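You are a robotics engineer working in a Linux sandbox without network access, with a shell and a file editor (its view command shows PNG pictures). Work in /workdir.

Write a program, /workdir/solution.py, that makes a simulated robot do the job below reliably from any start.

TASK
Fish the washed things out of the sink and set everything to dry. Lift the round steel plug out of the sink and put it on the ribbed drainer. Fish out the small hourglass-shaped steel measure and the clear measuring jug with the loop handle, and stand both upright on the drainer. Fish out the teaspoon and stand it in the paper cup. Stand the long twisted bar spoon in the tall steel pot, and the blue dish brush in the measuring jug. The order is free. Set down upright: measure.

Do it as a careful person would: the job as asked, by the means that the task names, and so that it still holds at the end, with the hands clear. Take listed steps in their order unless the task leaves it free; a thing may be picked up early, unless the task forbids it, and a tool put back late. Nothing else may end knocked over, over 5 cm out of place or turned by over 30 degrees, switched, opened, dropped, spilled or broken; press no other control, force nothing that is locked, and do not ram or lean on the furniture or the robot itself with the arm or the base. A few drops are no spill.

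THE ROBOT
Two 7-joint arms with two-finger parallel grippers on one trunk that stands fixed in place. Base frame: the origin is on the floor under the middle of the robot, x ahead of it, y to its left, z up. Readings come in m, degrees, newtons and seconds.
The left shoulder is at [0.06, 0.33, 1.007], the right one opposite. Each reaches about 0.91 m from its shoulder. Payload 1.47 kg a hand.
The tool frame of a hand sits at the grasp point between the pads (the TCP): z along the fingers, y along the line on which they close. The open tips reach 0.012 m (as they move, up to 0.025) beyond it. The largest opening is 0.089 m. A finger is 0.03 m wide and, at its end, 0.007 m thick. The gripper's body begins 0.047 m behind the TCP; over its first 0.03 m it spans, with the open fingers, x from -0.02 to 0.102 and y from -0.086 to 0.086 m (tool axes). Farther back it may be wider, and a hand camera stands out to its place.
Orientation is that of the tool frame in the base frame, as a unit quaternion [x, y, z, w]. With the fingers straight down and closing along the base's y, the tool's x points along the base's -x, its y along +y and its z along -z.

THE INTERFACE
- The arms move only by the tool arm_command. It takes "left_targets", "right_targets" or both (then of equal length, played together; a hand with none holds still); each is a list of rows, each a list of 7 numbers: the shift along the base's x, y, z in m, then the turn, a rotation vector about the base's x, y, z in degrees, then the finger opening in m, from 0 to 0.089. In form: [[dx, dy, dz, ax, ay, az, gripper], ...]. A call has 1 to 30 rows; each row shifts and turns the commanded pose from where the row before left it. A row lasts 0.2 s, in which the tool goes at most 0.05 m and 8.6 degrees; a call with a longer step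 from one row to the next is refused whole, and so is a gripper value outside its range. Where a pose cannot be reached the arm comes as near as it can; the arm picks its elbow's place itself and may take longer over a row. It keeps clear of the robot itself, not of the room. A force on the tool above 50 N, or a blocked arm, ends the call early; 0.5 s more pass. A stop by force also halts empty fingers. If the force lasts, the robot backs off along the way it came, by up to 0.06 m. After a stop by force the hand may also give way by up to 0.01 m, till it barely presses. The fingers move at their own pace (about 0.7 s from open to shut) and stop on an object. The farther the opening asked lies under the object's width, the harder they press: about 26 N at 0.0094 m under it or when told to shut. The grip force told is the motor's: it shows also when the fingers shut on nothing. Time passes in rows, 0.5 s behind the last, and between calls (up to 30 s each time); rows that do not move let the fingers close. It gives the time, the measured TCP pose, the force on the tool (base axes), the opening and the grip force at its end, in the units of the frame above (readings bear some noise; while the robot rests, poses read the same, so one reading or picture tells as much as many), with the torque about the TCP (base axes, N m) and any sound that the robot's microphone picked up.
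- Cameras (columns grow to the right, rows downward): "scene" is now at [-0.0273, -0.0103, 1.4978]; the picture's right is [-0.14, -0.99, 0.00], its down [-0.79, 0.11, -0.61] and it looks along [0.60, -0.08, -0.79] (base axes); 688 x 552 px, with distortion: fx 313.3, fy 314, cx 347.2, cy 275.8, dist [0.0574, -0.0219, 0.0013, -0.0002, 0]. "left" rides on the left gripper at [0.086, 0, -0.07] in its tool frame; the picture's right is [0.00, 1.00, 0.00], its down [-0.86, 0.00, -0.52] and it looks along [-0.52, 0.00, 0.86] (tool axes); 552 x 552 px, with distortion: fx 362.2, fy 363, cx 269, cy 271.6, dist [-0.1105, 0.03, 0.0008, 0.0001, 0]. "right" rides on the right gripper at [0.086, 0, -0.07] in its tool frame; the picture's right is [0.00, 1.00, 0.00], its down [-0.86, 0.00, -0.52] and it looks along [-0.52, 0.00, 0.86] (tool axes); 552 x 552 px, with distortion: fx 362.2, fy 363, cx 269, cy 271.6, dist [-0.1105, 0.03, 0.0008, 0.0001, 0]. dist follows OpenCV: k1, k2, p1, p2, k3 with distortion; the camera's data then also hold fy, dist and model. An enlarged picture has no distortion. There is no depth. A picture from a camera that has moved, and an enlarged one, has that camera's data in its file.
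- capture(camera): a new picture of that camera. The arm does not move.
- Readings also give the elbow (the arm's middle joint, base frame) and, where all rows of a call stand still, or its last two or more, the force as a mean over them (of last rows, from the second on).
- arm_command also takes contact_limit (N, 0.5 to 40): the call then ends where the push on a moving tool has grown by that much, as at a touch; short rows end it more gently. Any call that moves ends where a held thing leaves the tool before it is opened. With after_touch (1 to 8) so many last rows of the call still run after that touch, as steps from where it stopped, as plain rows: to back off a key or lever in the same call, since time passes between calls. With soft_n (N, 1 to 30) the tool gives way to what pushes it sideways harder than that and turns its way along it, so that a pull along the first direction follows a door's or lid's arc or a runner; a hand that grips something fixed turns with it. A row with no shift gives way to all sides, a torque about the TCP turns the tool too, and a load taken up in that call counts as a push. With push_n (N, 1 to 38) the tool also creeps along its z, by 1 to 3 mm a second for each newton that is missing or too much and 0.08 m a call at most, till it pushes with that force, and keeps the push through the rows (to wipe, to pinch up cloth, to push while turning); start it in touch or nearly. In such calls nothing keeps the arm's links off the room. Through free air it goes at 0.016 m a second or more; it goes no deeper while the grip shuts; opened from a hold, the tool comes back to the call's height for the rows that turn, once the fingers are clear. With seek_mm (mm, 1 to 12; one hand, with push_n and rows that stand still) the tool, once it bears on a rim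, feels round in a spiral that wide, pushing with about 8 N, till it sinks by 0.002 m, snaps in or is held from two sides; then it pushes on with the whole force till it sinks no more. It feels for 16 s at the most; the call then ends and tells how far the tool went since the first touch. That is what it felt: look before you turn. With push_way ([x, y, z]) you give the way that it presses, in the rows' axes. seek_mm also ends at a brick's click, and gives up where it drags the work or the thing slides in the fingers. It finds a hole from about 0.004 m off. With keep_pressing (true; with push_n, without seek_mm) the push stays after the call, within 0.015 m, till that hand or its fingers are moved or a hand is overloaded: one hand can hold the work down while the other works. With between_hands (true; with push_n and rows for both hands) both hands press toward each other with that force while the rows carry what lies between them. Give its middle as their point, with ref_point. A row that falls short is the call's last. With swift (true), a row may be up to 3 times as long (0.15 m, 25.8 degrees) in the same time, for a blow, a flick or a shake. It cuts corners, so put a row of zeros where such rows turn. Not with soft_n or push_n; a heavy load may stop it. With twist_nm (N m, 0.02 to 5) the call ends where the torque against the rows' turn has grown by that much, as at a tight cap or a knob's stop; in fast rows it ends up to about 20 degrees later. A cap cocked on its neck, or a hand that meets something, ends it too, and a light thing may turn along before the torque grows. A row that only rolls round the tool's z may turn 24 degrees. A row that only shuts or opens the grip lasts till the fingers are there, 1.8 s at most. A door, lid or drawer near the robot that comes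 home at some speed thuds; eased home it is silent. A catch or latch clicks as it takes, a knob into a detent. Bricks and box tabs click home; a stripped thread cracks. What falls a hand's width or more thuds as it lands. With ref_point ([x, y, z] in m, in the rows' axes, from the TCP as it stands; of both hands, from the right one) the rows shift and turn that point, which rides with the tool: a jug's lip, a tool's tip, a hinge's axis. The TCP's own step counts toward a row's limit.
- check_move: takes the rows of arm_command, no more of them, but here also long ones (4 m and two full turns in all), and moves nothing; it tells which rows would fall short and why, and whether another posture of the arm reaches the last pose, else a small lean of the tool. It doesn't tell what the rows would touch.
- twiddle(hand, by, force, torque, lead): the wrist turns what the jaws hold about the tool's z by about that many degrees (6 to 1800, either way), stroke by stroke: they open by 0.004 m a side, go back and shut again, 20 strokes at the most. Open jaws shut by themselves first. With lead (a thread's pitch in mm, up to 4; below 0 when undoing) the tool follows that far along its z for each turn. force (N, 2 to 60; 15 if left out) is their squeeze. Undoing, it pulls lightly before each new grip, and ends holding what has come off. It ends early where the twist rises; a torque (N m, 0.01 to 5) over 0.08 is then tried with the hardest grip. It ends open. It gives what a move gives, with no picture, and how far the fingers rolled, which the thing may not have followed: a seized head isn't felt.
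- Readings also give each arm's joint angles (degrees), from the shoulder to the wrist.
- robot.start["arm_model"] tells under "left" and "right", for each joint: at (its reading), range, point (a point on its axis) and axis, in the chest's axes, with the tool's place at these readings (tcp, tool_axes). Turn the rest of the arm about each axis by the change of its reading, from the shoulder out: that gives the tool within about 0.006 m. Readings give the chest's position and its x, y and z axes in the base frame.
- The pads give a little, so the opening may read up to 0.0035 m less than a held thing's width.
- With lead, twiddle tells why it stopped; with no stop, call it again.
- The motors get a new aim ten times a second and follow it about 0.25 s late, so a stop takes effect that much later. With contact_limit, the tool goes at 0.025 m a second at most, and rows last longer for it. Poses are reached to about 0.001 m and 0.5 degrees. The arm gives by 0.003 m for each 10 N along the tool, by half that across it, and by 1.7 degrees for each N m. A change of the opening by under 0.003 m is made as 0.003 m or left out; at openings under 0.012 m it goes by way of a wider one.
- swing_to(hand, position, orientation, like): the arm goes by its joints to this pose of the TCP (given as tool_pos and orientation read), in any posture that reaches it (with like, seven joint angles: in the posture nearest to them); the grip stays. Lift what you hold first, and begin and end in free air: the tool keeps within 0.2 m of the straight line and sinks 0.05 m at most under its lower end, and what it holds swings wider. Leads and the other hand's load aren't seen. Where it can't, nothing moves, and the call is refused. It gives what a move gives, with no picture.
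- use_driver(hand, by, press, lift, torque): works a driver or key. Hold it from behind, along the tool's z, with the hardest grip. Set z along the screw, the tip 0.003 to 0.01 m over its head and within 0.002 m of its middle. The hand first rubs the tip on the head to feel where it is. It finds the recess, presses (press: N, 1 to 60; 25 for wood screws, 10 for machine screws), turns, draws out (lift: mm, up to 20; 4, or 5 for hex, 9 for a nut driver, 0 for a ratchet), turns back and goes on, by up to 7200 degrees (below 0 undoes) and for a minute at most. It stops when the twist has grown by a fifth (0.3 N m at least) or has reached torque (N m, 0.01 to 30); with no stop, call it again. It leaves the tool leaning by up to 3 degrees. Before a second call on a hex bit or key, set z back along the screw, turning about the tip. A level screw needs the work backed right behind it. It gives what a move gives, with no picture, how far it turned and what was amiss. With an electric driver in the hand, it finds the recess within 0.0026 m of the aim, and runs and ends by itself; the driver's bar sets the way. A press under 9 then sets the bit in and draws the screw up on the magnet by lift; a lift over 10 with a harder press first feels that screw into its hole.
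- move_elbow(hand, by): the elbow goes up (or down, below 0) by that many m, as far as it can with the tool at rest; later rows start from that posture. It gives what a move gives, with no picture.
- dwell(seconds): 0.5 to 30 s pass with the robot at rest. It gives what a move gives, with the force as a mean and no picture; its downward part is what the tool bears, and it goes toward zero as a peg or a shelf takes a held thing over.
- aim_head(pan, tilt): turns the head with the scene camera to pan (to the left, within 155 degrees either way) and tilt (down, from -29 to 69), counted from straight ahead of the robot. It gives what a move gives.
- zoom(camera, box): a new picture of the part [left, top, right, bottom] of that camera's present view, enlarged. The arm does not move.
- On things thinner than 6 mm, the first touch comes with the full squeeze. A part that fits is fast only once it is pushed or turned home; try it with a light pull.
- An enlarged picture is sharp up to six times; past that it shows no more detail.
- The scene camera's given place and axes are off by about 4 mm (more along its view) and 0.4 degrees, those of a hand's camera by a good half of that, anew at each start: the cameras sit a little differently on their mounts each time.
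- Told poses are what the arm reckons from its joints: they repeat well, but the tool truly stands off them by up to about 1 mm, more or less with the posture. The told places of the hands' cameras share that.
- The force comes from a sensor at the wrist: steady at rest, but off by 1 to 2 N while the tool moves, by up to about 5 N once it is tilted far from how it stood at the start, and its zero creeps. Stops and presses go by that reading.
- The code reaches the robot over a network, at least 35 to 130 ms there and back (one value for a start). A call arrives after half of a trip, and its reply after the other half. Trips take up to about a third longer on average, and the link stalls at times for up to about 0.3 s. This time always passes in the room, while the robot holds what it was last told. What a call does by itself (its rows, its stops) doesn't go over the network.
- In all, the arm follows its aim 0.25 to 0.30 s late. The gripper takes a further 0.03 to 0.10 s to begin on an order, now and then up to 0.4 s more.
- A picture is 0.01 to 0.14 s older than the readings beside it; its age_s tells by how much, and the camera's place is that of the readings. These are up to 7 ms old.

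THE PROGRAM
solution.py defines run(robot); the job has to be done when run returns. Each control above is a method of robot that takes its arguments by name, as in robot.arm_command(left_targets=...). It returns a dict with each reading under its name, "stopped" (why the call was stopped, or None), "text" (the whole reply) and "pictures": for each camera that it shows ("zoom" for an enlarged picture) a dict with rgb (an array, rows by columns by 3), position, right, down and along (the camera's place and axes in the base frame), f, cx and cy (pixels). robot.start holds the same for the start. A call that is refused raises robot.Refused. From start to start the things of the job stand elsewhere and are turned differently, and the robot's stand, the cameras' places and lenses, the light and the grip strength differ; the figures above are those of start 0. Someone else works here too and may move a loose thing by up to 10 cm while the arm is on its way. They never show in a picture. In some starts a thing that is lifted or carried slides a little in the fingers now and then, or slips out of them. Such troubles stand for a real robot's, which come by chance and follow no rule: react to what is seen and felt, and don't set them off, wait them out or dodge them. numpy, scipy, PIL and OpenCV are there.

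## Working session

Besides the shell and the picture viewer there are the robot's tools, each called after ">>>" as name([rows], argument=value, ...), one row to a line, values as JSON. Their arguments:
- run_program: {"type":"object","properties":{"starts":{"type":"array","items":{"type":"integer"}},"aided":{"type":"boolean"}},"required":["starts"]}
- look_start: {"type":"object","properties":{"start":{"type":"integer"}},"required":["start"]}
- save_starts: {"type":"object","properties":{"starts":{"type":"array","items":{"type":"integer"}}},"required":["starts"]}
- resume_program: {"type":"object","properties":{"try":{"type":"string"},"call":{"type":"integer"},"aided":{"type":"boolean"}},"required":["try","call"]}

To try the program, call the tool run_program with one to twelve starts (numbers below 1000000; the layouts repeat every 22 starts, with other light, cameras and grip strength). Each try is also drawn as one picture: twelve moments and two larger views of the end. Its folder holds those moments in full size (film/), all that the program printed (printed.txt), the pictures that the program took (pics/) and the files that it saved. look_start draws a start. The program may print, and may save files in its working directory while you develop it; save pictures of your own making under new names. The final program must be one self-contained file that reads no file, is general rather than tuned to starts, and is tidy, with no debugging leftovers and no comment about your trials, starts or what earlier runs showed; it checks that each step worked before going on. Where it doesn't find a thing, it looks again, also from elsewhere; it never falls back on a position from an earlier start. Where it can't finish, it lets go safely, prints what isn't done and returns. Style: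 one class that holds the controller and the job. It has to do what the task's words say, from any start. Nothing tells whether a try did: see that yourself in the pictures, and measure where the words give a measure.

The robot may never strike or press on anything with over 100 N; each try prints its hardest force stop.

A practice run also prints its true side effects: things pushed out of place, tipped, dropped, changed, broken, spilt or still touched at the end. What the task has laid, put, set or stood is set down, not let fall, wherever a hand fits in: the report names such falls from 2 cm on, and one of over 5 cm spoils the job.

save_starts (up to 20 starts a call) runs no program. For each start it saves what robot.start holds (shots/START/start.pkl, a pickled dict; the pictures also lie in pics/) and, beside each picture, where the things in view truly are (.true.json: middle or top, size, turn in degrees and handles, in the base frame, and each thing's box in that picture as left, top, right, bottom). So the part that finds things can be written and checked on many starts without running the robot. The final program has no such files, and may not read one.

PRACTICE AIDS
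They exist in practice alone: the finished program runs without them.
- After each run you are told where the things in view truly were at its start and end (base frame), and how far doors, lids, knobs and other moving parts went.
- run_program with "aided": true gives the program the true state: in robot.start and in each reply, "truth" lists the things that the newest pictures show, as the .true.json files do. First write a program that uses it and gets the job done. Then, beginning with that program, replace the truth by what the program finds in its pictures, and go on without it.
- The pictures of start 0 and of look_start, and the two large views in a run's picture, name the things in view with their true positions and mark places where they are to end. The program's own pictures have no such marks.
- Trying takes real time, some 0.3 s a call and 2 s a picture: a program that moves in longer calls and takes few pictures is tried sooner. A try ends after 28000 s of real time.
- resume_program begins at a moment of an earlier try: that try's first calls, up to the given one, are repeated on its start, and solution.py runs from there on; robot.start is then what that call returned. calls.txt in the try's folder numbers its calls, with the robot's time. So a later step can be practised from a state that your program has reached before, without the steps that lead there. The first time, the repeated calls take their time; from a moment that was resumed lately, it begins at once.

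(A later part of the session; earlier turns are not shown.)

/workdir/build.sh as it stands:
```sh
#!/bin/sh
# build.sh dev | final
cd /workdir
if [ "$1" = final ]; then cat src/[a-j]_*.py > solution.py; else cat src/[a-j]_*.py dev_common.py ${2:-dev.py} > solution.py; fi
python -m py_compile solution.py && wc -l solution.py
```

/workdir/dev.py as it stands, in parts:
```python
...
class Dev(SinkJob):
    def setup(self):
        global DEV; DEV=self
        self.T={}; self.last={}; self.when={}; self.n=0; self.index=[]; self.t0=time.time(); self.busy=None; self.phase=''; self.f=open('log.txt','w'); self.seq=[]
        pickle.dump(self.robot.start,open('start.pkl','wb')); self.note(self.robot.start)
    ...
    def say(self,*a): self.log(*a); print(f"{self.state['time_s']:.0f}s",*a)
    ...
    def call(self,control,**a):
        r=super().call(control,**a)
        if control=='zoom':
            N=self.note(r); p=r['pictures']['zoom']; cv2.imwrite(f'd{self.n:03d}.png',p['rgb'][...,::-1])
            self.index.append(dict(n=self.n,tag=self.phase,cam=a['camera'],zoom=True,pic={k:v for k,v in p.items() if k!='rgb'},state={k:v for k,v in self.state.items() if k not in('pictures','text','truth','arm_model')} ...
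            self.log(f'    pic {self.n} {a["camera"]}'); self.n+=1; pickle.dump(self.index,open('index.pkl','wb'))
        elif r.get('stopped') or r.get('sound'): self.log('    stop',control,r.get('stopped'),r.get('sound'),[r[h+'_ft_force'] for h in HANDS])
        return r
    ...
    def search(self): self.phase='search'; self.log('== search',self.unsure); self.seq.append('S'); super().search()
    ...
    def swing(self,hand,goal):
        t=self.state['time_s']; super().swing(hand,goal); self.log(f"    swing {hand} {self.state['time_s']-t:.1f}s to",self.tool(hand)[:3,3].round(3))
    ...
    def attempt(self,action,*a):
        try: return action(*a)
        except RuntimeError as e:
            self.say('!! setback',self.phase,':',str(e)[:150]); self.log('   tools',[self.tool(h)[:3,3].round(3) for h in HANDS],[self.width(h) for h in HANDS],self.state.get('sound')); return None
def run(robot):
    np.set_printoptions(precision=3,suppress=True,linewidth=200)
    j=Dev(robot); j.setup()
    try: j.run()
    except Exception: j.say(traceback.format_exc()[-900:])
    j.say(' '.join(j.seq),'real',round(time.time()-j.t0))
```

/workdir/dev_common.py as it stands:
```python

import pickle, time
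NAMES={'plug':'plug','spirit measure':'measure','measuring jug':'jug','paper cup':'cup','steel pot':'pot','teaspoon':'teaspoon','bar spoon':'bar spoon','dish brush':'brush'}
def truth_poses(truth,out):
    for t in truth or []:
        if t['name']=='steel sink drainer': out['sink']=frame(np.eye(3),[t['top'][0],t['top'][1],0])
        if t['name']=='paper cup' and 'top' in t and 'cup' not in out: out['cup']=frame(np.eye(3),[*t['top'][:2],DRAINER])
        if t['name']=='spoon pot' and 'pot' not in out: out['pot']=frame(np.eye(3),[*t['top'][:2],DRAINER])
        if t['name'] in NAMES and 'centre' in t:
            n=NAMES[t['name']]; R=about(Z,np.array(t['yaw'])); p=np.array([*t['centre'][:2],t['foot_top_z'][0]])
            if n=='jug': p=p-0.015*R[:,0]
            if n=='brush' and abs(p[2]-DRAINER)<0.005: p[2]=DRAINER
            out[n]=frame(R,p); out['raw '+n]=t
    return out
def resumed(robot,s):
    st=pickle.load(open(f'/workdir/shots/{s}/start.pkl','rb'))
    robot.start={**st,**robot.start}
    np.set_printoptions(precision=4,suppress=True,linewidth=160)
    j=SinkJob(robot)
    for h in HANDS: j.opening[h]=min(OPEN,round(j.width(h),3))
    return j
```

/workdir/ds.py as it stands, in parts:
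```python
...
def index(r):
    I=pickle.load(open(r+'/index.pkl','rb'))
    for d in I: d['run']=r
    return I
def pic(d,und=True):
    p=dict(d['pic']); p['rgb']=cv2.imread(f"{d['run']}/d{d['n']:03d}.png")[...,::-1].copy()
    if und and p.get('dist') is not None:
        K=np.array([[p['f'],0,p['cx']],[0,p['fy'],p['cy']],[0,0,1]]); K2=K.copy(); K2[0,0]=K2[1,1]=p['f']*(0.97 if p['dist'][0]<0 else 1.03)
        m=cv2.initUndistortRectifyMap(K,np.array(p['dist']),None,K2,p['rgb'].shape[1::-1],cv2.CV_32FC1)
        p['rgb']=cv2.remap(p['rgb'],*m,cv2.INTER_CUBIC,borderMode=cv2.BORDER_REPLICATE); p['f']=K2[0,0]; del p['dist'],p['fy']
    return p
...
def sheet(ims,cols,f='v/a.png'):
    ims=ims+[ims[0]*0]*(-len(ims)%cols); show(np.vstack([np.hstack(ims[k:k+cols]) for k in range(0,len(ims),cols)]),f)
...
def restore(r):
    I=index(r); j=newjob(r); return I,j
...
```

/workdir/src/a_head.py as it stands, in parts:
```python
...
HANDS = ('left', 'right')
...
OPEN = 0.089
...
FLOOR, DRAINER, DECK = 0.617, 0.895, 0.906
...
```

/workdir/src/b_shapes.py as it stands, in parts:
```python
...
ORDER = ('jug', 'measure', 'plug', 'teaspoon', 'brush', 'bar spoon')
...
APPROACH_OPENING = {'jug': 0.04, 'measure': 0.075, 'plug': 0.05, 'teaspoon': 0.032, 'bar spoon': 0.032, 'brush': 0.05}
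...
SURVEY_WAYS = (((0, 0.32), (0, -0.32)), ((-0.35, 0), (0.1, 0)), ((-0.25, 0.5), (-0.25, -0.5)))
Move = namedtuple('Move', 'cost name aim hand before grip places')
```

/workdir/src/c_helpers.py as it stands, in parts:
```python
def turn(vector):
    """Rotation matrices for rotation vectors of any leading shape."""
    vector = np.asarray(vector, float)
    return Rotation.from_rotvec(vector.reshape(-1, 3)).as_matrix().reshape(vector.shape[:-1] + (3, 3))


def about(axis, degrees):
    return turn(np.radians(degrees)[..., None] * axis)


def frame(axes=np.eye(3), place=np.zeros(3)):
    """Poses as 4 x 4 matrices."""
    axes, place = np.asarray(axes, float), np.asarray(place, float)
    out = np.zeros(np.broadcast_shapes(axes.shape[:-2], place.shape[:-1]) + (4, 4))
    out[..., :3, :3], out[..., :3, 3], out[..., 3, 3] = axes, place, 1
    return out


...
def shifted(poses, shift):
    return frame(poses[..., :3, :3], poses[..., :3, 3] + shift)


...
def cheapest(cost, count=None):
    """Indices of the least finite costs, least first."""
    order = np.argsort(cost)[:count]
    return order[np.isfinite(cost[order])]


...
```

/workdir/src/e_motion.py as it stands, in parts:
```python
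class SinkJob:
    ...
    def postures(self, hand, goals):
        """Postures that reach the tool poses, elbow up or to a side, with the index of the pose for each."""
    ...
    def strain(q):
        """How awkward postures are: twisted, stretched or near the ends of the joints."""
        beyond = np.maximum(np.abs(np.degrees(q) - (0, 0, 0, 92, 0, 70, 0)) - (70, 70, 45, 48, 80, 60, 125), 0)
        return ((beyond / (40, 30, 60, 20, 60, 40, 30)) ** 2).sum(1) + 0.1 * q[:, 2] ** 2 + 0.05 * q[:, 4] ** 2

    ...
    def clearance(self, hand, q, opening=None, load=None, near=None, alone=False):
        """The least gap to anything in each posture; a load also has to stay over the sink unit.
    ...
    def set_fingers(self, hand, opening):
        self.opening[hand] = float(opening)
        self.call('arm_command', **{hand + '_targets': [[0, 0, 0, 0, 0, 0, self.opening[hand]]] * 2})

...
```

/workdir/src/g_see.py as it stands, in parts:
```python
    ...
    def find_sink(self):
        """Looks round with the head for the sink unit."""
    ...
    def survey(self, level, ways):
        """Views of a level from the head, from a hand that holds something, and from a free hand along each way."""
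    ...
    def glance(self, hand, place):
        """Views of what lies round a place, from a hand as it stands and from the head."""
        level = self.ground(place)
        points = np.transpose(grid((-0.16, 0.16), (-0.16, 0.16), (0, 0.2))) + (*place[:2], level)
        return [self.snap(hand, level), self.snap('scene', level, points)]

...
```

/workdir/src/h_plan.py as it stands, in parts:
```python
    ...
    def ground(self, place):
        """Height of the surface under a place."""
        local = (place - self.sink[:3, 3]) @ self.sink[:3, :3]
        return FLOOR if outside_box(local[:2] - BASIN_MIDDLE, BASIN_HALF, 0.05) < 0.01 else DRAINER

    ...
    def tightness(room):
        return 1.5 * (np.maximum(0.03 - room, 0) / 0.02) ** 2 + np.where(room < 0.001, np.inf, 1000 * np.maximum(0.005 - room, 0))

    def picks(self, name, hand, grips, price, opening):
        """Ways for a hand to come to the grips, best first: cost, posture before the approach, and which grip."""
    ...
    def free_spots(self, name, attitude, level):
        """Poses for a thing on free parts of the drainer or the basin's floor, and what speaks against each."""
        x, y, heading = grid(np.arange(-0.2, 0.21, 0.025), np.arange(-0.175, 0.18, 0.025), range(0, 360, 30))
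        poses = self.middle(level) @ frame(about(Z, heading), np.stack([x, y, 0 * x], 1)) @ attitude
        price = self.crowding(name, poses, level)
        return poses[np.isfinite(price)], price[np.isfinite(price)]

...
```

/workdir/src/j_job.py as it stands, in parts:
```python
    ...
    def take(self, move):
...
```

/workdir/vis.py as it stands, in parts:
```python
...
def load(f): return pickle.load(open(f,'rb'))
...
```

```bash
cd /workdir; cat runs/01[57]*/log.txt | grep "sight" | awk '{n=$3; i=4; if($3=="bar"){n="barspoon"; i=5}; print n, $i, $(i+1), $(i+2)}' | sort | awk '{k=$1" "$2; a[k]=a[k]" "$4"/"$3} END{for(k in a) print k, a[k]}' | sort | cut -c1-420
```

```text
barspoon 0.617  0.24/3 0.24/3 0.25/3 0.26/3 0.27/3 0.27/3 0.27/3 0.27/3 0.28/3 0.29/3 0.30/3 0.31/3 0.35/3 0.22/6 0.22/6 0.24/6 0.24/6 0.22/9 0.22/9 0.24/9
barspoon 0.895  0.46/2 0.45/3 0.46/3 0.54/3 0.56/3 0.95/3 1.02/3 1.06/3 1.13/3 1.15/3 1.15/3 1.16/3 1.17/3 1.18/3 1.30/3 1.40/3 0.45/6 0.47/6 0.51/6 0.51/6 0.48/9 0.54/9 0.54/9
brush 0.617  0.36/3 0.36/3 0.36/3 0.36/3 0.36/3 0.36/3 0.36/3 0.37/3 0.37/3 0.41/3 0.42/3 0.42/3 0.42/3 0.43/3 0.43/3 0.44/3 0.46/3 0.47/3 0.47/3 0.35/6 0.35/6 0.35/6 0.35/6 0.36/6 0.36/6 0.36/6 0.36/6 0.32/9 0.33/9 0.40/9 0.40/9
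brush 0.895  0.43/2 0.44/2 0.52/2 0.57/2 0.42/3 0.42/3 0.45/3 0.45/3 0.55/3 0.56/3 0.59/3 0.59/3 0.81/3 0.83/3 0.90/3 0.91/3 0.99/3 1.01/3 1.04/3 1.06/3 1.07/3 1.08/3 1.19/3 0.90/4 0.38/6 0.40/6 0.48/6 0.48/6 0.52/6 0.60/6 0.61/6 0.61/6 0.43/9 0.46/9 0.46/9 0.52/9 0.62/9 0.63/9
cup 0.617  0.19/3 0.20/3 0.22/3 0.23/3 0.24/3 0.25/3 0.26/3 0.28/3 0.28/3
cup 0.895  0.35/2 0.49/2 1.05/3 1.05/3 1.06/3 1.12/3 1.13/3 1.15/3 1.17/3 1.18/3 1.19/3 1.19/3 1.21/3 1.26/3 0.95/4
jug 0.617  0.31/3 0.31/3 0.31/3 0.32/3 0.90/3 0.96/3 1.01/3 1.02/3 1.12/3 1.16/3 1.21/3 1.28/3 1.47/3 0.30/6 0.30/6 0.30/6 0.30/6 0.28/9 0.28/9 0.29/9
jug 0.895  0.51/2 0.52/2 0.82/2 0.41/3 0.43/3 0.46/3 0.46/3 0.49/3 0.50/3 0.51/3 0.51/3 0.55/3 0.55/3 0.56/3 0.56/3 0.61/3 0.61/3 0.65/3 0.80/3 0.82/3 0.66/4 0.45/6 0.45/6 0.56/6 0.56/6 0.43/9 0.60/9 0.60/9
measure 0.617  0.21/3 0.21/3 0.25/3 0.25/3 0.92/3 0.95/3 0.98/3 1.06/3 1.08/3 1.10/3 1.11/3 1.18/3 1.27/3 0.21/6 0.21/6 0.21/6 0.21/6 0.19/9 0.19/9 0.20/9 0.20/9
measure 0.895  0.36/2 0.37/2 0.37/2 0.46/2 0.26/3 0.27/3 0.29/3 0.29/3 0.30/3 0.32/3 0.32/3 0.32/3 0.34/3 0.39/3 0.39/3 0.43/3 0.43/3 0.93/3 0.36/6 0.36/6 0.39/6 0.39/6 0.33/9 0.36/9
plug 0.617  0.46/3 0.46/3 0.60/3 0.60/3 0.87/3 0.91/3 0.94/3 0.97/3 1.02/3 1.07/3 1.07/3 1.08/3 1.09/3 1.10/3 1.12/3 1.19/3 0.50/6 0.50/6 0.57/6 0.57/6 0.45/9 0.45/9 0.50/9 0.50/9
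plug 0.895  0.53/2 0.34/3 0.35/3 0.36/3 0.37/3 0.38/3 0.41/3 0.42/3 0.42/3 0.42/3 0.42/3 0.43/3 0.43/3 0.62/3 1.10/3 0.43/6 0.45/6 0.45/6 0.48/6 0.45/9 0.48/9
pot 0.617  0.20/3 0.22/3 0.24/3 0.25/3 0.27/3 0.27/3 0.28/3 0.29/3 0.32/3
pot 0.895  0.38/2 0.39/2 0.57/2 0.58/2 1.01/3 1.07/3 1.14/3 1.16/3 1.16/3 1.17/3 1.17/3 1.20/3 1.24/3 1.25/3 1.27/3
teaspoon 0.617  0.40/2 0.42/2 0.52/2 0.56/2 0.56/2 0.56/2 0.57/2 0.57/2 0.59/2 0.64/2 0.71/2 0.46/3 0.46/3 0.46/3 0.47/3 0.52/3 0.52/3 0.62/3 0.78/3 0.79/3 0.81/3 0.85/3 0.87/3 0.88/3 0.91/3 0.94/3 0.96/3 1.00/3 1.05/3 1.06/3 1.06/3 1.07/3 1.08/3 1.11/3 1.13/3 1.17/3 1.26/3 0.43/6 0.43/6 0.45/6 0.46/6 0.47/6 0.47/6 0.36/9 0.41/9 0.45/9 0.45/9
teaspoon 0.895  0.47/3 0.49/3 0.50/3 0.50/3 0.51/3 0.51/3 0.51/3 0.52/3 0.52/3 0.53/3 0.55/3 0.57/3 0.57/3 0.59/3 0.62/3 0.64/3 0.74/3 0.93/3 0.94/3 0.50/6 0.52/6 0.54/6 0.55/6 0.58/6 0.60/6 0.47/9 0.48/9 0.48/9 0.49/9 0.51/9
```

```bash
cd /workdir; python - <<'E'
exec(open('ds.py').read())
I,j=restore('/workdir/runs/017_start25')
d=I[-1]
for k,v in d['T'].items():
    if k.startswith('raw'): print(v)
print(len(I)); 
L=[d for d in I if d['tag']=='search'][-18:]
print([(d['n'],d['cam']) for d in L])
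ims=[cv2.resize(pic(d)['rgb'],(520,520),interpolation=cv2.INTER_AREA) for d in L[:6]]
sheet(ims,3)
E
```

```text
{'name': 'plug', 'centre': [0.835, -0.248, 0.634], 'size': [0.068, 0.068, 0.027], 'yaw': -84.0, 'tilt': 139, 'foot_top_z': [0.596, 0.672], 'handles': [[0.833, -0.254, 0.627]]}
{'name': 'spirit measure', 'centre': [0.758, -0.082, 0.637], 'size': [0.044, 0.042, 0.088], 'yaw': 139.0, 'tilt': 88, 'foot_top_z': [0.605, 0.669]}
{'name': 'bar spoon', 'centre': [0.776, 0.215, 1.026], 'size': [0.29, 0.024, 0.007], 'yaw': -119.0, 'tilt': 69, 'foot_top_z': [0.893, 1.159], 'handles': [[0.787, 0.234, 1.064]]}
{'name': 'teaspoon', 'centre': [0.75, 0.357, 0.962], 'size': [0.14, 0.029, 0.014], 'yaw': -91.0, 'tilt': 69, 'foot_top_z': [0.893, 1.031], 'handles': [[0.751, 0.366, 0.979]]}
{'name': 'measuring jug', 'centre': [0.544, 0.167, 0.946], 'size': [0.173, 0.12, 0.145], 'yaw': 19.0, 'tilt': 84, 'foot_top_z': [0.845, 1.047], 'handles': [[0.614, 0.184, 0.909]]}
{'name': 'dish brush', 'centre': [0.511, -0.27, 0.63], 'size': [0.25, 0.05, 0.039], 'yaw': -87.0, 'tilt': 138, 'foot_top_z': [0.586, 0.674], 'handles': [[0.512, -0.204, 0.628]]}
{'name': 'steel pot', 'centre': [0.755, 0.186, 0.96], 'size': [0.084, 0.082, 0.13], 'yaw': -78.0, 'tilt': 0, 'foot_top_z': [0.895, 1.025]}
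{'name': 'paper cup', 'centre': [0.752, 0.348, 0.951], 'size': [0.09, 0.088, 0.112], 'yaw': -176.0, 'tilt': 0, 'foot_top_z': [0.895, 1.007]}
156
[(138, 'scene'), (139, 'right'), (140, 'right'), (141, 'scene'), (142, 'left'), (143, 'left'), (144, 'scene'), (145, 'left'), (146, 'right'), (147, 'scene'), (148, 'left'), (149, 'left'), (150, 'scene'), (151, 'right'), (152, 'right'), (153, 'scene'), (154, 'left'), (155, 'left')]
```

View /workdir/v/a.png

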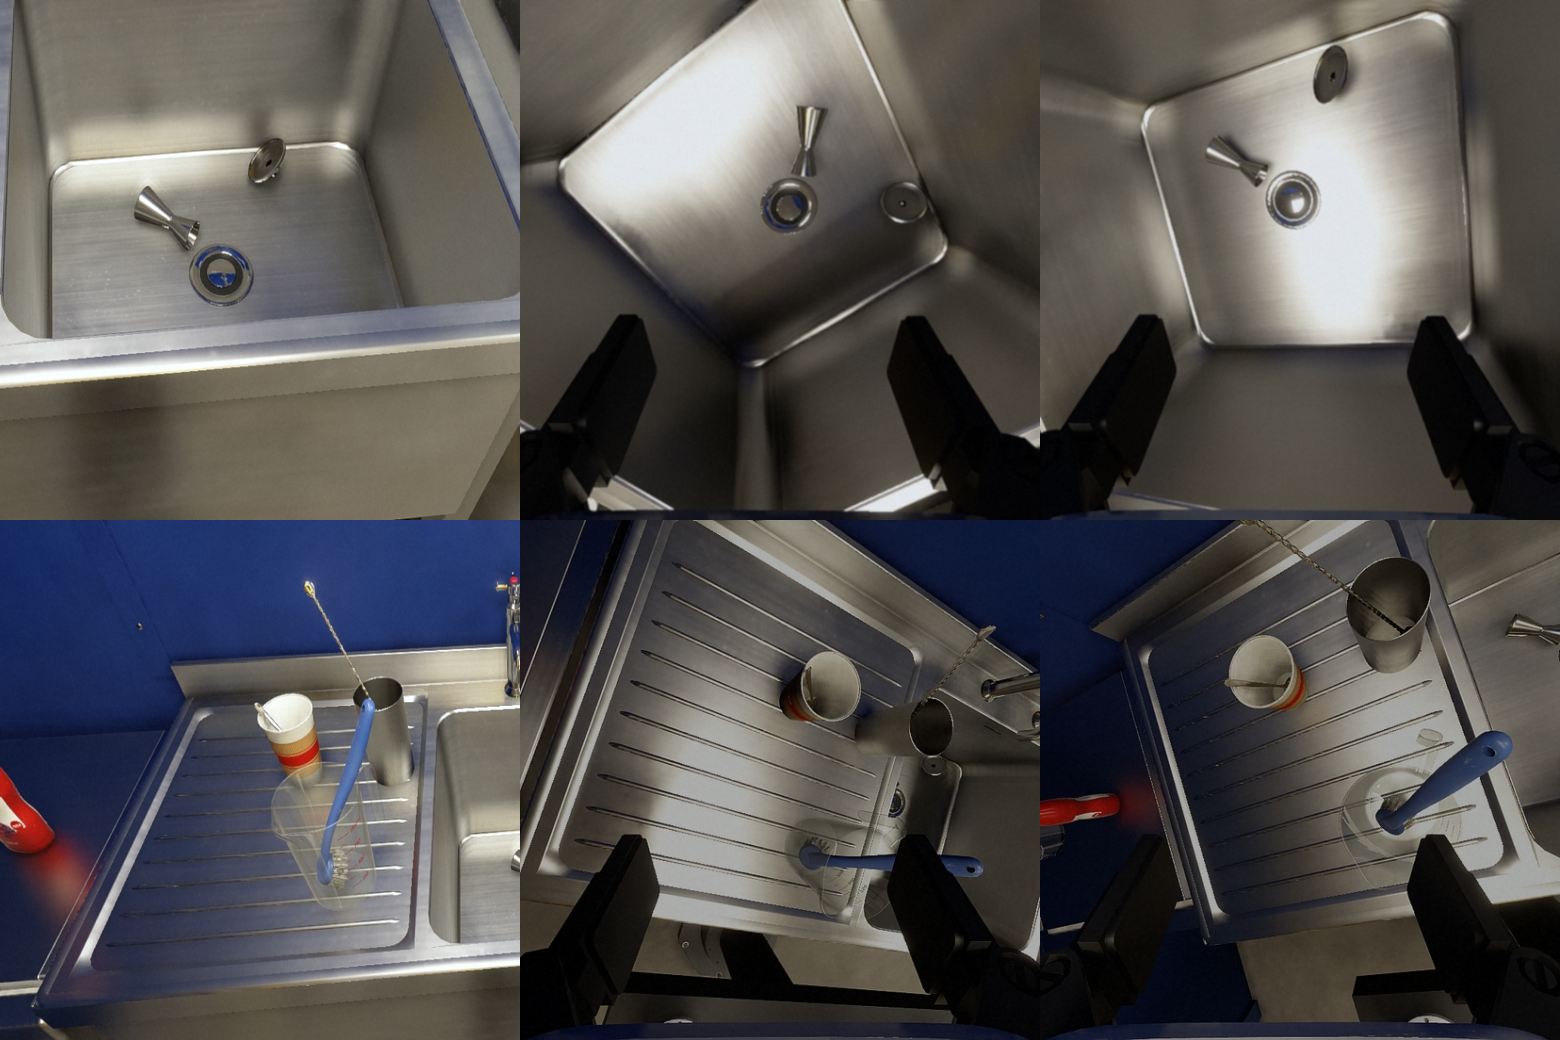

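```bash
cd /workdir
cp dev.py dev_base.py; python - <<'E'
s=open('/workdir/dev.py').read()
s=s[:s.index('def run(robot):')]+'''
def run(robot):
    np.set_printoptions(precision=3,suppress=True,linewidth=200)
    j=Dev(robot); j.setup(); R=np.random.default_rng(int(abs(robot.start['left_tool_pos'][0])*1e5))
    j.note=lambda r: (lambda N:(j.T.update(N),j.last.update({k[4:]:t for k,t in N.items() if k.startswith('raw ')}),j.when.update({k[4:]:j.n for k in N if k.startswith('raw ')}),N)[-1])(truth_poses(r.get('truth'),{}))
    j.find_sink(); j.search()
    for name in ('jug','measure','plug','brush','teaspoon'):
        try:
            if name not in j.things: continue
            level=FLOOR if R.random()<0.6 else DRAINER
            places=j.free_spots(name,frame(),level)+(np.zeros(1),True); places=(places[0],places[1],np.tile(0.06*Z,(len(places[0]),1)),True)
            grips,price=j.grips(name,j.things[name],True)
            opts=sorted([(c,h,b,i) for h in HANDS for c,b,i in j.picks(name,h,grips,price,APPROACH_OPENING[name])[:1]],key=lambda o:o[0])
            if not opts: continue
            c,h,b,i=opts[0]; m=Move(c,name,'stopover',h,b,np.linalg.inv(j.things[name])@grips[i],places)
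            j.take(m)
            P=places[0][cheapest(places[1]+1.5*R.random(len(places[1])),200)]
            P=shifted(P@frame(turn(R.normal(0,0.4,(len(P),3)))),np.outer(R.uniform(0.1,0.3,len(P)),Z))
            q,ix=j.postures(h,P@np.linalg.inv(j.load[h][1]))
            k=cheapest(j.strain(q)*0.3+j.tightness(j.clearance(h,q,None,j.load[h])-0.02)+R.random(len(q)),1)[0]
            j.swing(h,q[k]); j.set_fingers(h,OPEN); j.load[h]=None; j.call('dwell',seconds=2)
            j.phase='dropped '+name; j.glance(h,P[ix[k]][:3,3]); t=j.last[name]
            j.say('dropped',name,'from %.2f'%(P[ix[k]][2,3]-level),t['centre'],'yaw',t['yaw'],'tilt',t['tilt'],j.state.get('sound'))
            j.things[name]=frame(about(Z,np.array(t['yaw'])),(*t['centre'][:2],j.ground(np.array(t['centre']))))
        except (RuntimeError,IndexError) as e:
            j.say('failed',name,e); j.attempt(j.recover)
            for h in HANDS:
                if j.load[h]: j.set_fingers(h,OPEN); j.load[h]=None
            j.unsure=set()
    j.phase='final'
    for ways,level in product(SURVEY_WAYS,(FLOOR,DRAINER)):
        j.phase='final %s'%level; j.survey(level,ways)
    for n in ORDER: t=j.last[n]; j.say(n,t['centre'],t['yaw'],t['tilt'])
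'''
open('/workdir/drop.py','w').write(s)
E
./build.sh dev drop.py
```

```text
1576 solution.py
```

>>> run_program(starts=[44,45,46,47,48,49,50,51,52], aided=true)

```text
start 44: the program ran to its end; ended at 204 s after 152 calls; force stops 0; side effects: jigger tipped; jug tipped; jigger was dropped, not set down; sink drain1 plug was dropped, not set down; jug was dropped, not set down; teaspoon was dropped, not set down; picture: runs/018_start44/film.png
truly, at the start (base frame, m): plug middle [0.636, -0.403, 0.63], turned 90.0 degrees; steel sink drainer top [0.631, 0.12, 0.895], turned -90.0 degrees; spirit measure middle [0.704, -0.3, 0.661], turned 36.0 degrees; bar spoon middle [0.381, 0.057, 0.899], turned 85.0 degrees; teaspoon middle [0.523, -0.261, 0.624], turned 9.0 degrees; paper cup top [0.599, -0.03, 0.9], turned 91.0 degrees; measuring jug middle [0.583, -0.544, 0.689], turned 86.0 degrees; dish brush middle [0.681, 0.306, 0.915], turned 169.0 degrees; jug top [0.582, -0.559, 0.621], turned 86.0 degrees; steel pot middle [0.489, -0.03, 0.96], turned 105.0 degrees; paper cup middle [0.599, -0.03, 0.951], turned 91.0 degrees
truly, at the end (base frame, m): plug middle [0.704, 0.135, 0.908], turned 8.0 degrees; steel sink drainer top [0.631, 0.12, 0.895], turned -90.0 degrees; spirit measure middle [0.488, 0.063, 0.915], turned -15.0 degrees; bar spoon middle [0.381, 0.057, 0.899], turned 85.0 degrees; spoon pot top [0.489, -0.031, 0.899], turned 105.0 degrees; teaspoon middle [0.394, 0.36, 0.904], turned -33.0 degrees; measuring jug middle [0.465, -0.399, 0.665], turned 12.0 degrees; dish brush middle [0.756, 0.249, 0.907], turned 163.0 degrees; jug top [0.464, -0.469, 0.667], turned 12.0 degrees; steel pot middle [0.489, -0.031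, 0.96], turned 105.0 degrees; paper cup middle [0.599, -0.03, 0.951], turned 91.0 degrees
truly, parts that move: steel sink hot tap head turns from 0 (shut) to 85 (open) degrees: 0 at the start, 0 to 0 on the way, 0 at the end
51s dropped jug from 0.11 [0.465, -0.399, 0.665] yaw 12.0 tilt 86 None
75s dropped measure from 0.17 [0.488, 0.063, 0.915] yaw -15.0 tilt 88 None
103s dropped plug from 0.13 [0.704, 0.135, 0.908] yaw 8.0 tilt 0 None
126s dropped brush from 0.29 [0.756, 0.249, 0.907] yaw 163.0 tilt 168 None
156s dropped teaspoon from 0.24 [0.394, 0.36, 0.904] yaw -33.0 tilt 3 None
204s jug [0.465, -0.399, 0.665] 12.0 86
204s measure [0.488, 0.063, 0.915] -15.0 88
204s plug [0.704, 0.135, 0.908] 8.0 0
204s teaspoon [0.394, 0.36, 0.904] -33.0 3
204s brush [0.756, 0.249, 0.907] 163.0 168
204s bar spoon [0.381, 0.057, 0.899] 85.0 0

start 45: the program ran to its end; ended at 199 s after 136 calls; force stops 0; side effects: jigger tipped; jug tipped; jug was dropped, not set down; jigger was dropped, not set down; dish brush was dropped, not set down; spirit measure was let fall 15 cm into its place; picture: runs/018_start45/film.png
truly, at the start (base frame, m): plug middle [0.586, -0.253, 0.63], turned 90.0 degrees; steel sink drainer top [0.581, 0.27, 0.895], turned -90.0 degrees; spirit measure middle [0.642, -0.171, 0.661], turned -58.0 degrees; bar spoon middle [0.381, 0.225, 0.899], turned 114.0 degrees; teaspoon middle [0.74, -0.211, 0.624], turned -100.0 degrees; paper cup top [0.541, 0.274, 0.9], turned 22.0 degrees; measuring jug middle [0.433, -0.301, 0.689], turned -146.0 degrees; dish brush middle [0.673, 0.22, 0.915], turned 95.0 degrees; jug top [0.445, -0.293, 0.621], turned -146.0 degrees; paper cup middle [0.541, 0.274, 0.951], turned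 22.0 degrees; steel pot middle [0.574, 0.124, 0.96], turned 180.0 degrees
truly, at the end (base frame, m): plug middle [0.586, -0.253, 0.63], turned 90.0 degrees; steel sink drainer top [0.581, 0.27, 0.895], turned -90.0 degrees; spirit measure middle [0.648, -0.478, 0.637], turned 96.0 degrees; bar spoon middle [0.381, 0.225, 0.899], turned 114.0 degrees; teaspoon middle [0.74, -0.211, 0.624], turned -100.0 degrees; paper cup top [0.541, 0.274, 0.9], turned 22.0 degrees; measuring jug middle [0.534, -0.249, 0.668], turned 10.0 degrees; dish brush middle [0.537, -0.069, 0.629], turned 171.0 degrees; jug top [0.507, -0.184, 0.667], turned 10.0 degrees; steel pot middle [0.574, 0.124, 0.96], turned 180.0 degrees; paper cup middle [0.541, 0.274, 0.951], turned 22.0 degrees; steel sink hot tap head middle [0.846, -0.163, 1.073], turned to 0.0 degrees (shut 0.0, open 85.0)
truly, parts that move: steel sink cold tap head turns from 0 (shut) to 85 (open) degrees: 0 at the start, 0 to 0 on the way, 0 at the end; spray bottle trigger turns from 0 (shut) to 20 (open) degrees: -0 at the start, -0 to -0 on the way, -0 at the end; steel sink hot tap head turns from 0 (shut) to 85 (open) degrees: 0 at the start, 0 to 0 on the way, 0 at the end
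54s dropped jug from 0.21 [0.534, -0.249, 0.668] yaw 10.0 tilt 86 None
92s dropped measure from 0.13 [0.648, -0.478, 0.637] yaw 96.0 tilt 88 None
124s dropped brush from 0.27 [0.537, -0.069, 0.629] yaw 171.0 tilt 142 None
199s jug [0.534, -0.249, 0.668] 10.0 86
199s measure [0.648, -0.478, 0.637] 96.0 88
199s plug [0.586, -0.253, 0.63] 90.0 0
199s teaspoon [0.74, -0.211, 0.624] -100.0 0
199s brush [0.537, -0.069, 0.629] 171.0 142
199s bar spoon [0.381, 0.225, 0.899] 114.0 0

start 46: the program ran to its end; ended at 199 s after 137 calls; force stops 0; side effects: jigger tipped; jigger was dropped, not set down; spirit measure was let fall 17 cm into its place; picture: runs/018_start46/film.png
truly, at the start (base frame, m): plug middle [0.538, -0.195, 0.63], turned -94.0 degrees; steel sink drainer top [0.531, 0.32, 0.895], turned -90.0 degrees; spirit measure middle [0.579, -0.107, 0.661], turned -137.0 degrees; bar spoon middle [0.31, 0.25, 0.899], turned 90.0 degrees; teaspoon middle [0.376, -0.106, 0.624], turned 106.0 degrees; paper cup top [0.544, 0.274, 0.9], turned 89.0 degrees; measuring jug middle [0.444, -0.357, 0.689], turned -49.0 degrees; dish brush middle [0.67, 0.477, 0.915], turned 129.0 degrees; jug top [0.434, -0.346, 0.621], turned -49.0 degrees; steel pot middle [0.513, 0.124, 0.96], turned 59.0 degrees; paper cup middle [0.544, 0.274, 0.951], turned 89.0 degrees; steel sink hot tap head middle [0.796, -0.113, 1.073], turned to 0.0 degrees (shut 0.0, open 85.0)
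truly, at the end (base frame, m): plug middle [0.538, -0.195, 0.63], turned -94.0 degrees; steel sink drainer top [0.531, 0.32, 0.895], turned -90.0 degrees; spirit measure middle [0.344, -0.009, 0.637], turned 96.0 degrees; bar spoon middle [0.31, 0.25, 0.899], turned 90.0 degrees; teaspoon middle [0.372, -0.108, 0.624], turned 113.0 degrees; paper cup top [0.544, 0.274, 0.9], turned 89.0 degrees; measuring jug middle [0.385, -0.314, 0.689], turned -49.0 degrees; dish brush middle [0.667, -0.24, 0.637], turned -75.0 degrees; jug top [0.375, -0.303, 0.621], turned -49.0 degrees; steel pot middle [0.513, 0.124, 0.96], turned 59.0 degrees; paper cup middle [0.544, 0.274, 0.951], turned 89.0 degrees
truly, parts that move: steel sink hot tap head turns from 0 (shut) to 85 (open) degrees: 0 at the start, 0 to 0 on the way, 0 at the end; steel sink cold tap head turns from 0 (shut) to 85 (open) degrees: 0 at the start, 0 to 0 on the way, 0 at the end
44s failed jug not where expected: jug
71s dropped measure from 0.16 [0.344, -0.009, 0.637] yaw 96.0 tilt 88 None
75s failed plug not where expected: jug
115s dropped brush from 0.20 [0.667, -0.24, 0.637] yaw -75.0 tilt 0 None
120s failed teaspoon not where expected: teaspoon
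199s jug [0.385, -0.314, 0.689] -49.0 0
199s measure [0.344, -0.009, 0.637] 96.0 88
199s plug [0.538, -0.195, 0.63] -94.0 0
199s teaspoon [0.372, -0.108, 0.624] 113.0 13
199s brush [0.667, -0.24, 0.637] -75.0 0
199s bar spoon [0.31, 0.25, 0.899] 90.0 0

start 47: the program ran to its end; ended at 239 s after 175 calls; force stops 0; side effects: jigger tipped; jug tipped; jigger was dropped, not set down; sink drain1 plug was dropped, not set down; jug was dropped, not set down; dish brush was dropped, not set down; picture: runs/018_start47/film.png
truly, at the start (base frame, m): plug middle [0.666, -0.131, 0.63], turned 94.0 degrees; steel sink drainer top [0.681, 0.37, 0.895], turned -90.0 degrees; spirit measure middle [0.754, -0.044, 0.661], turned 43.0 degrees; bar spoon middle [0.439, 0.349, 0.899], turned -92.0 degrees; spoon pot top [0.755, 0.186, 0.899], turned -78.0 degrees; teaspoon middle [0.673, 0.047, 0.624], turned 16.0 degrees; paper cup top [0.754, 0.348, 0.9], turned -175.0 degrees; measuring jug middle [0.83, -0.312, 0.69], turned -95.0 degrees; dish brush middle [0.78, 0.495, 0.915], turned 5.0 degrees; jug top [0.831, -0.298, 0.621], turned -95.0 degrees
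truly, at the end (base frame, m): plug middle [0.559, -0.249, 0.63], turned -30.0 degrees; steel sink drainer top [0.681, 0.37, 0.895], turned -90.0 degrees; spirit measure middle [0.584, 0.698, 0.894], turned -87.0 degrees; bar spoon middle [0.46, 0.35, 0.897], turned -82.0 degrees; spoon pot top [0.755, 0.186, 0.899], turned -78.0 degrees; teaspoon middle [0.758, -0.211, 0.624], turned -82.0 degrees; paper cup top [0.754, 0.348, 0.9], turned -175.0 degrees; measuring jug middle [0.591, 0.196, 0.955], turned -150.0 degrees; dish brush middle [0.533, -0.054, 0.629], turned -35.0 degrees; jug top [0.568, 0.261, 0.945], turned -150.0 degrees; steel pot middle [0.755, 0.186, 0.96], turned -78.0 degrees; paper cup middle [0.754, 0.348, 0.951], turned -175.0 degrees
64s dropped jug from 0.25 [0.591, 0.196, 0.955] yaw -150.0 tilt 86 None
90s dropped measure from 0.25 [0.584, 0.698, 0.894] yaw -87.0 tilt 180 None
112s dropped plug from 0.19 [0.559, -0.249, 0.63] yaw -30.0 tilt 0 None
140s dropped brush from 0.27 [0.533, -0.054, 0.629] yaw -35.0 tilt 168 None
173s dropped teaspoon from 0.13 [0.758, -0.211, 0.624] yaw -82.0 tilt 13 None
239s jug [0.591, 0.196, 0.955] -150.0 86
239s measure [0.584, 0.698, 0.894] -87.0 180
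239s plug [0.559, -0.249, 0.63] -30.0 0
239s teaspoon [0.758, -0.211, 0.624] -82.0 13
239s brush [0.533, -0.054, 0.629] -35.0 168
239s bar spoon [0.46, 0.35, 0.897] -82.0 177

start 48: the program ran to its end; ended at 232 s after 158 calls; force stops 0; side effects: jigger tipped; jug tipped; jigger was dropped, not set down; sink drain1 plug was dropped, not set down; jug was dropped, not set down; teaspoon was dropped, not set down; picture: runs/018_start48/film.png
truly, at the start (base frame, m): plug middle [0.574, -0.241, 0.63], turned -92.0 degrees; steel sink drainer top [0.581, 0.27, 0.895], turned -90.0 degrees; spirit measure middle [0.751, -0.138, 0.661], turned -88.0 degrees; bar spoon middle [0.497, 0.235, 0.899], turned 158.0 degrees; teaspoon middle [0.667, -0.208, 0.624], turned -82.0 degrees; paper cup top [0.367, 0.432, 0.9], turned 90.0 degrees; measuring jug middle [0.495, -0.426, 0.689], turned -9.0 degrees; dish brush middle [0.547, 0.433, 0.915], turned -29.0 degrees; jug top [0.481, -0.424, 0.621], turned -9.0 degrees; paper cup middle [0.367, 0.432, 0.951], turned 90.0 degrees; steel pot middle [0.647, 0.109, 0.96], turned 86.0 degrees
truly, at the end (base frame, m): plug middle [0.45, 0.164, 0.908], turned -72.0 degrees; steel sink drainer top [0.581, 0.27, 0.895], turned -90.0 degrees; spirit measure middle [0.448, -0.353, 0.637], turned -83.0 degrees; bar spoon middle [0.497, 0.235, 0.899], turned 158.0 degrees; teaspoon middle [0.653, 0.247, 0.902], turned 42.0 degrees; paper cup top [0.367, 0.432, 0.9], turned 90.0 degrees; measuring jug middle [0.744, 0.355, 0.943], turned -75.0 degrees; dish brush middle [0.537, 0.438, 0.915], turned -20.0 degrees; jug top [0.674, 0.352, 0.945], turned -75.0 degrees; steel pot middle [0.647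, 0.109, 0.96], turned 86.0 degrees; paper cup middle [0.367, 0.432, 0.951], turned 90.0 degrees
61s dropped jug from 0.28 [0.744, 0.355, 0.943] yaw -75.0 tilt 86 None
92s dropped measure from 0.12 [0.448, -0.353, 0.637] yaw -83.0 tilt 88 None
112s dropped plug from 0.10 [0.45, 0.164, 0.908] yaw -72.0 tilt 0 None
121s failed brush not where expected: brush
166s dropped teaspoon from 0.29 [0.653, 0.247, 0.902] yaw 42.0 tilt 18 None
231s jug [0.744, 0.355, 0.943] -75.0 86
231s measure [0.448, -0.353, 0.637] -83.0 88
231s plug [0.45, 0.164, 0.908] -72.0 0
231s teaspoon [0.653, 0.247, 0.902] 42.0 18
231s brush [0.537, 0.438, 0.915] -20.0 4
231s bar spoon [0.497, 0.235, 0.899] 158.0 0

start 49: the program ran to its end; ended at 187 s after 135 calls; force stops 0; side effects: jigger tipped; jug tipped; jug was dropped, not set down; sink drain1 plug was dropped, not set down; jigger was dropped, not set down; plug was let fall 15 cm into its place; picture: runs/018_start49/film.png
truly, at the start (base frame, m): plug middle [0.617, -0.257, 0.63], turned 19.0 degrees; steel sink drainer top [0.631, 0.27, 0.895], turned -90.0 degrees; spirit measure middle [0.717, -0.139, 0.661], turned -149.0 degrees; bar spoon middle [0.41, 0.2, 0.899], turned 90.0 degrees; spoon pot top [0.723, 0.106, 0.899], turned 119.0 degrees; teaspoon middle [0.619, -0.094, 0.624], turned -109.0 degrees; paper cup top [0.538, 0.264, 0.9], turned -119.0 degrees; measuring jug middle [0.764, -0.28, 0.689], turned 95.0 degrees; dish brush middle [0.77, 0.372, 0.915], turned -29.0 degrees; jug top [0.765, -0.295, 0.621], turned 95.0 degrees; paper cup middle [0.538, 0.264, 0.951], turned -119.0 degrees; steel pot middle [0.723, 0.106, 0.96], turned 119.0 degrees
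truly, at the end (base frame, m): plug middle [0.719, -0.313, 0.63], turned 144.0 degrees; steel sink drainer top [0.631, 0.27, 0.895], turned -90.0 degrees; spirit measure middle [0.58, -0.055, 0.637], turned 41.0 degrees; bar spoon middle [0.41, 0.2, 0.899], turned 90.0 degrees; spoon pot top [0.723, 0.106, 0.899], turned 119.0 degrees; teaspoon middle [0.545, -0.09, 0.624], turned -116.0 degrees; paper cup top [0.538, 0.264, 0.9], turned -119.0 degrees; measuring jug middle [0.671, -0.109, 0.668], turned -165.0 degrees; dish brush middle [0.757, 0.377, 0.915], turned -28.0 degrees; jug top [0.703, -0.171, 0.667], turned -165.0 degrees; paper cup middle [0.538, 0.264, 0.951], turned -119.0 degrees; steel pot middle [0.723, 0.106, 0.96], turned 119.0 degrees
truly, parts that move: steel sink cold tap head turns from 0 (shut) to 85 (open) degrees: 0 at the start, 0 to 0 on the way, 0 at the end; spray bottle trigger turns from 0 (shut) to 20 (open) degrees: -0 at the start, -0 to -0 on the way, -0 at the end
60s dropped jug from 0.11 [0.533, -0.251, 0.693] yaw -92.0 tilt 4 None
84s dropped measure from 0.11 [0.626, -0.113, 0.641] yaw -117.0 tilt 83 None
115s dropped plug from 0.15 [0.719, -0.313, 0.63] yaw 144.0 tilt 0 None
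137s failed brush index 0 is out of bounds for axis 0 with size 0
187s jug [0.671, -0.109, 0.668] -165.0 86
187s measure [0.58, -0.055, 0.637] 41.0 88
187s plug [0.719, -0.313, 0.63] 144.0 0
187s teaspoon [0.545, -0.09, 0.624] -116.0 18
187s brush [0.757, 0.377, 0.915] -28.0 4
187s bar spoon [0.41, 0.2, 0.899] 90.0 0

start 50: the program ran to its end; ended at 262 s after 150 calls; force stops 0; side effects: jigger tipped; jigger is still touched; jigger was dropped, not set down; jug was dropped, not set down; dish brush was dropped, not set down; measuring jug was let fall 23 cm into its place; picture: runs/018_start50/film.png
truly, at the start (base frame, m): plug middle [0.486, -0.153, 0.63], turned 90.0 degrees; steel sink drainer top [0.481, 0.37, 0.895], turned -90.0 degrees; spirit measure middle [0.521, 0.053, 0.661], turned -129.0 degrees; bar spoon middle [0.26, 0.3, 0.899], turned 90.0 degrees; spoon pot top [0.526, 0.313, 0.899], turned -101.0 degrees; teaspoon middle [0.492, -0.084, 0.624], turned -176.0 degrees; paper cup top [0.351, 0.46, 0.9], turned -140.0 degrees; measuring jug middle [0.37, -0.307, 0.689], turned -18.0 degrees; dish brush middle [0.576, 0.496, 0.915], turned -36.0 degrees; jug top [0.356, -0.302, 0.621], turned -18.0 degrees; paper cup middle [0.351, 0.46, 0.951], turned -140.0 degrees; steel pot middle [0.526, 0.313, 0.96], turned -101.0 degrees; steel sink hot tap head middle [0.746, -0.063, 1.073], turned to 0.0 degrees (shut 0.0, open 85.0); steel sink cold tap head middle [0.746, -0.243, 1.073], turned to 0.0 degrees (shut 0.0, open 85.0)
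truly, at the end (base frame, m): plug middle [0.486, -0.153, 0.63], turned 90.0 degrees; steel sink drainer top [0.481, 0.37, 0.895], turned -90.0 degrees; spirit measure middle [0.078, 0.219, 0.76], turned 108.0 degrees; bar spoon middle [0.26, 0.3, 0.899], turned 90.0 degrees; teaspoon middle [0.492, -0.082, 0.624], turned -175.0 degrees; paper cup top [0.351, 0.46, 0.9], turned -140.0 degrees; measuring jug middle [0.378, -0.192, 0.689], turned 8.0 degrees; dish brush middle [0.457, -0.024, 0.63], turned -15.0 degrees; jug top [0.363, -0.194, 0.621], turned 8.0 degrees; steel pot middle [0.526, 0.313, 0.96], turned -101.0 degrees; paper cup middle [0.351, 0.46, 0.951], turned -140.0 degrees
truly, parts that move: steel sink hot tap head turns from 0 (shut) to 85 (open) degrees: 0 at the start, 0 to 0 on the way, 0 at the end; steel sink cold tap head turns from 0 (shut) to 85 (open) degrees: 0 at the start, 0 to 0 on the way, 0 at the end
52s dropped jug from 0.26 [0.378, -0.192, 0.689] yaw 8.0 tilt 0 None
73s dropped measure from 0.26 [0.078, 0.219, 0.76] yaw 108.0 tilt 88 None
89s failed plug not where expected: jug
135s dropped brush from 0.28 [0.457, -0.024, 0.63] yaw -15.0 tilt 138 None
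156s failed teaspoon not where expected: jug
262s jug [0.378, -0.192, 0.689] 8.0 0
262s measure [0.078, 0.219, 0.76] 108.0 88
262s plug [0.486, -0.153, 0.63] 90.0 0
262s teaspoon [0.492, -0.082, 0.624] -175.0 5
262s brush [0.457, -0.024, 0.63] -15.0 138
262s bar spoon [0.26, 0.3, 0.899] 90.0 0

start 51: the program ran to its end; ended at 230 s after 155 calls; force stops 0; side effects: sink drain1 plug was dropped, not set down; jigger was dropped, not set down; plug was let fall 12 cm into its place; spirit measure was let fall 22 cm into its place; measuring jug was let fall 5 cm into its place; picture: runs/018_start51/film.png
truly, at the start (base frame, m): plug middle [0.528, -0.191, 0.63], turned -124.0 degrees; steel sink drainer top [0.531, 0.32, 0.895], turned -90.0 degrees; spirit measure middle [0.381, 0.023, 0.661], turned 73.0 degrees; bar spoon middle [0.31, 0.25, 0.899], turned 90.0 degrees; teaspoon middle [0.331, -0.222, 0.624], turned -128.0 degrees; paper cup top [0.572, 0.196, 0.9], turned -27.0 degrees; measuring jug middle [0.627, -0.349, 0.689], turned -159.0 degrees; dish brush middle [0.599, 0.452, 0.915], turned 100.0 degrees; jug top [0.641, -0.344, 0.621], turned -159.0 degrees; steel pot middle [0.41, 0.197, 0.96], turned 149.0 degrees; paper cup middle [0.572, 0.196, 0.951], turned -27.0 degrees; steel sink hot tap head middle [0.796, -0.113, 1.073], turned to 0.0 degrees (shut 0.0, open 85.0)
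truly, at the end (base frame, m): plug middle [0.552, -0.046, 0.63], turned 156.0 degrees; steel sink drainer top [0.531, 0.32, 0.895], turned -90.0 degrees; spirit measure middle [0.631, -0.275, 0.661], turned -44.0 degrees; bar spoon middle [0.31, 0.25, 0.899], turned 90.0 degrees; spoon pot top [0.409, 0.197, 0.899], turned 149.0 degrees; teaspoon middle [0.394, -0.276, 0.624], turned -136.0 degrees; paper cup top [0.572, 0.196, 0.9], turned -27.0 degrees; measuring jug middle [0.452, 0.305, 0.967], turned -67.0 degrees; dish brush middle [0.599, 0.452, 0.915], turned 100.0 degrees; jug top [0.446, 0.318, 0.899], turned -67.0 degrees; steel pot middle [0.409, 0.197, 0.96], turned 149.0 degrees; paper cup middle [0.572, 0.196, 0.951], turned -27.0 degrees
truly, parts that move: steel sink hot tap head turns from 0 (shut) to 85 (open) degrees: 0 at the start, 0 to 0 on the way, 0 at the end; steel sink cold tap head turns from 0 (shut) to 85 (open) degrees: 0 at the start, 0 to 0 on the way, 0 at the end
73s dropped jug from 0.23 [0.452, 0.305, 0.967] yaw -67.0 tilt 0 None
104s dropped measure from 0.25 [0.631, -0.275, 0.661] yaw -44.0 tilt 0 None
133s dropped plug from 0.13 [0.552, -0.046, 0.63] yaw 156.0 tilt 0 None
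144s failed brush not where expected: jug
162s failed teaspoon not where expected: teaspoon
230s jug [0.452, 0.305, 0.967] -67.0 0
230s measure [0.631, -0.275, 0.661] -44.0 0
230s plug [0.552, -0.046, 0.63] 156.0 0
230s teaspoon [0.394, -0.276, 0.624] -136.0 18
230s brush [0.599, 0.452, 0.915] 100.0 2
230s bar spoon [0.31, 0.25, 0.899] 90.0 0

start 52: the program ran to its end; ended at 210 s after 143 calls; force stops 0; side effects: jigger tipped; jug tipped; jug was dropped, not set down; jigger was dropped, not set down; teaspoon was dropped, not set down; measuring jug was let fall 22 cm into its place; picture: runs/018_start52/film.png
truly, at the start (base frame, m): plug middle [0.654, -0.199, 0.63], turned 20.0 degrees; spirit measure middle [0.61, -0.062, 0.661], turned -67.0 degrees; bar spoon middle [0.517, 0.141, 0.899], turned 7.0 degrees; spoon pot top [0.746, 0.125, 0.899], turned -69.0 degrees; teaspoon middle [0.487, -0.2, 0.624], turned 40.0 degrees; paper cup top [0.603, 0.315, 0.9], turned 157.0 degrees; measuring jug middle [0.485, -0.367, 0.689], turned -167.0 degrees; dish brush middle [0.45, 0.359, 0.915], turned -98.0 degrees; jug top [0.499, -0.364, 0.621], turned -167.0 degrees; paper cup middle [0.603, 0.315, 0.951], turned 157.0 degrees
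truly, at the end (base frame, m): plug middle [0.652, -0.195, 0.63], turned 20.0 degrees; spirit measure middle [0.566, -0.402, 0.637], turned -43.0 degrees; bar spoon middle [0.517, 0.141, 0.899], turned 7.0 degrees; teaspoon middle [0.434, -0.351, 0.624], turned 39.0 degrees; paper cup top [0.603, 0.315, 0.9], turned 157.0 degrees; measuring jug middle [0.696, -0.254, 0.666], turned 73.0 degrees; dish brush middle [0.654, -0.106, 0.637], turned -4.0 degrees; jug top [0.626, -0.249, 0.667], turned 73.0 degrees; paper cup middle [0.603, 0.315, 0.951], turned 157.0 degrees; steel pot middle [0.746, 0.125, 0.96], turned -69.0 degrees
truly, parts that move: steel sink hot tap head turns from 0 (shut) to 85 (open) degrees: 0 at the start, 0 to 0 on the way, 0 at the end; steel sink cold tap head turns from 0 (shut) to 85 (open) degrees: 0 at the start, 0 to 0 on the way, 0 at the end; spray bottle trigger turns from 0 (shut) to 20 (open) degrees: -0 at the start, -0 to -0 on the way, -0 at the end
58s dropped jug from 0.23 [0.696, -0.254, 0.666] yaw 73.0 tilt 86 None
86s dropped measure from 0.21 [0.566, -0.402, 0.637] yaw -43.0 tilt 88 None
120s dropped brush from 0.13 [0.654, -0.106, 0.637] yaw -4.0 tilt 2 None
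151s dropped teaspoon from 0.27 [0.434, -0.351, 0.624] yaw 39.0 tilt 13 None
210s jug [0.696, -0.254, 0.666] 73.0 86
210s measure [0.566, -0.402, 0.637] -43.0 88
210s plug [0.652, -0.195, 0.63] 20.0 0
210s teaspoon [0.434, -0.351, 0.624] 39.0 13
210s brush [0.654, -0.106, 0.637] -4.0 2
210s bar spoon [0.517, 0.141, 0.899] 7.0 0
```

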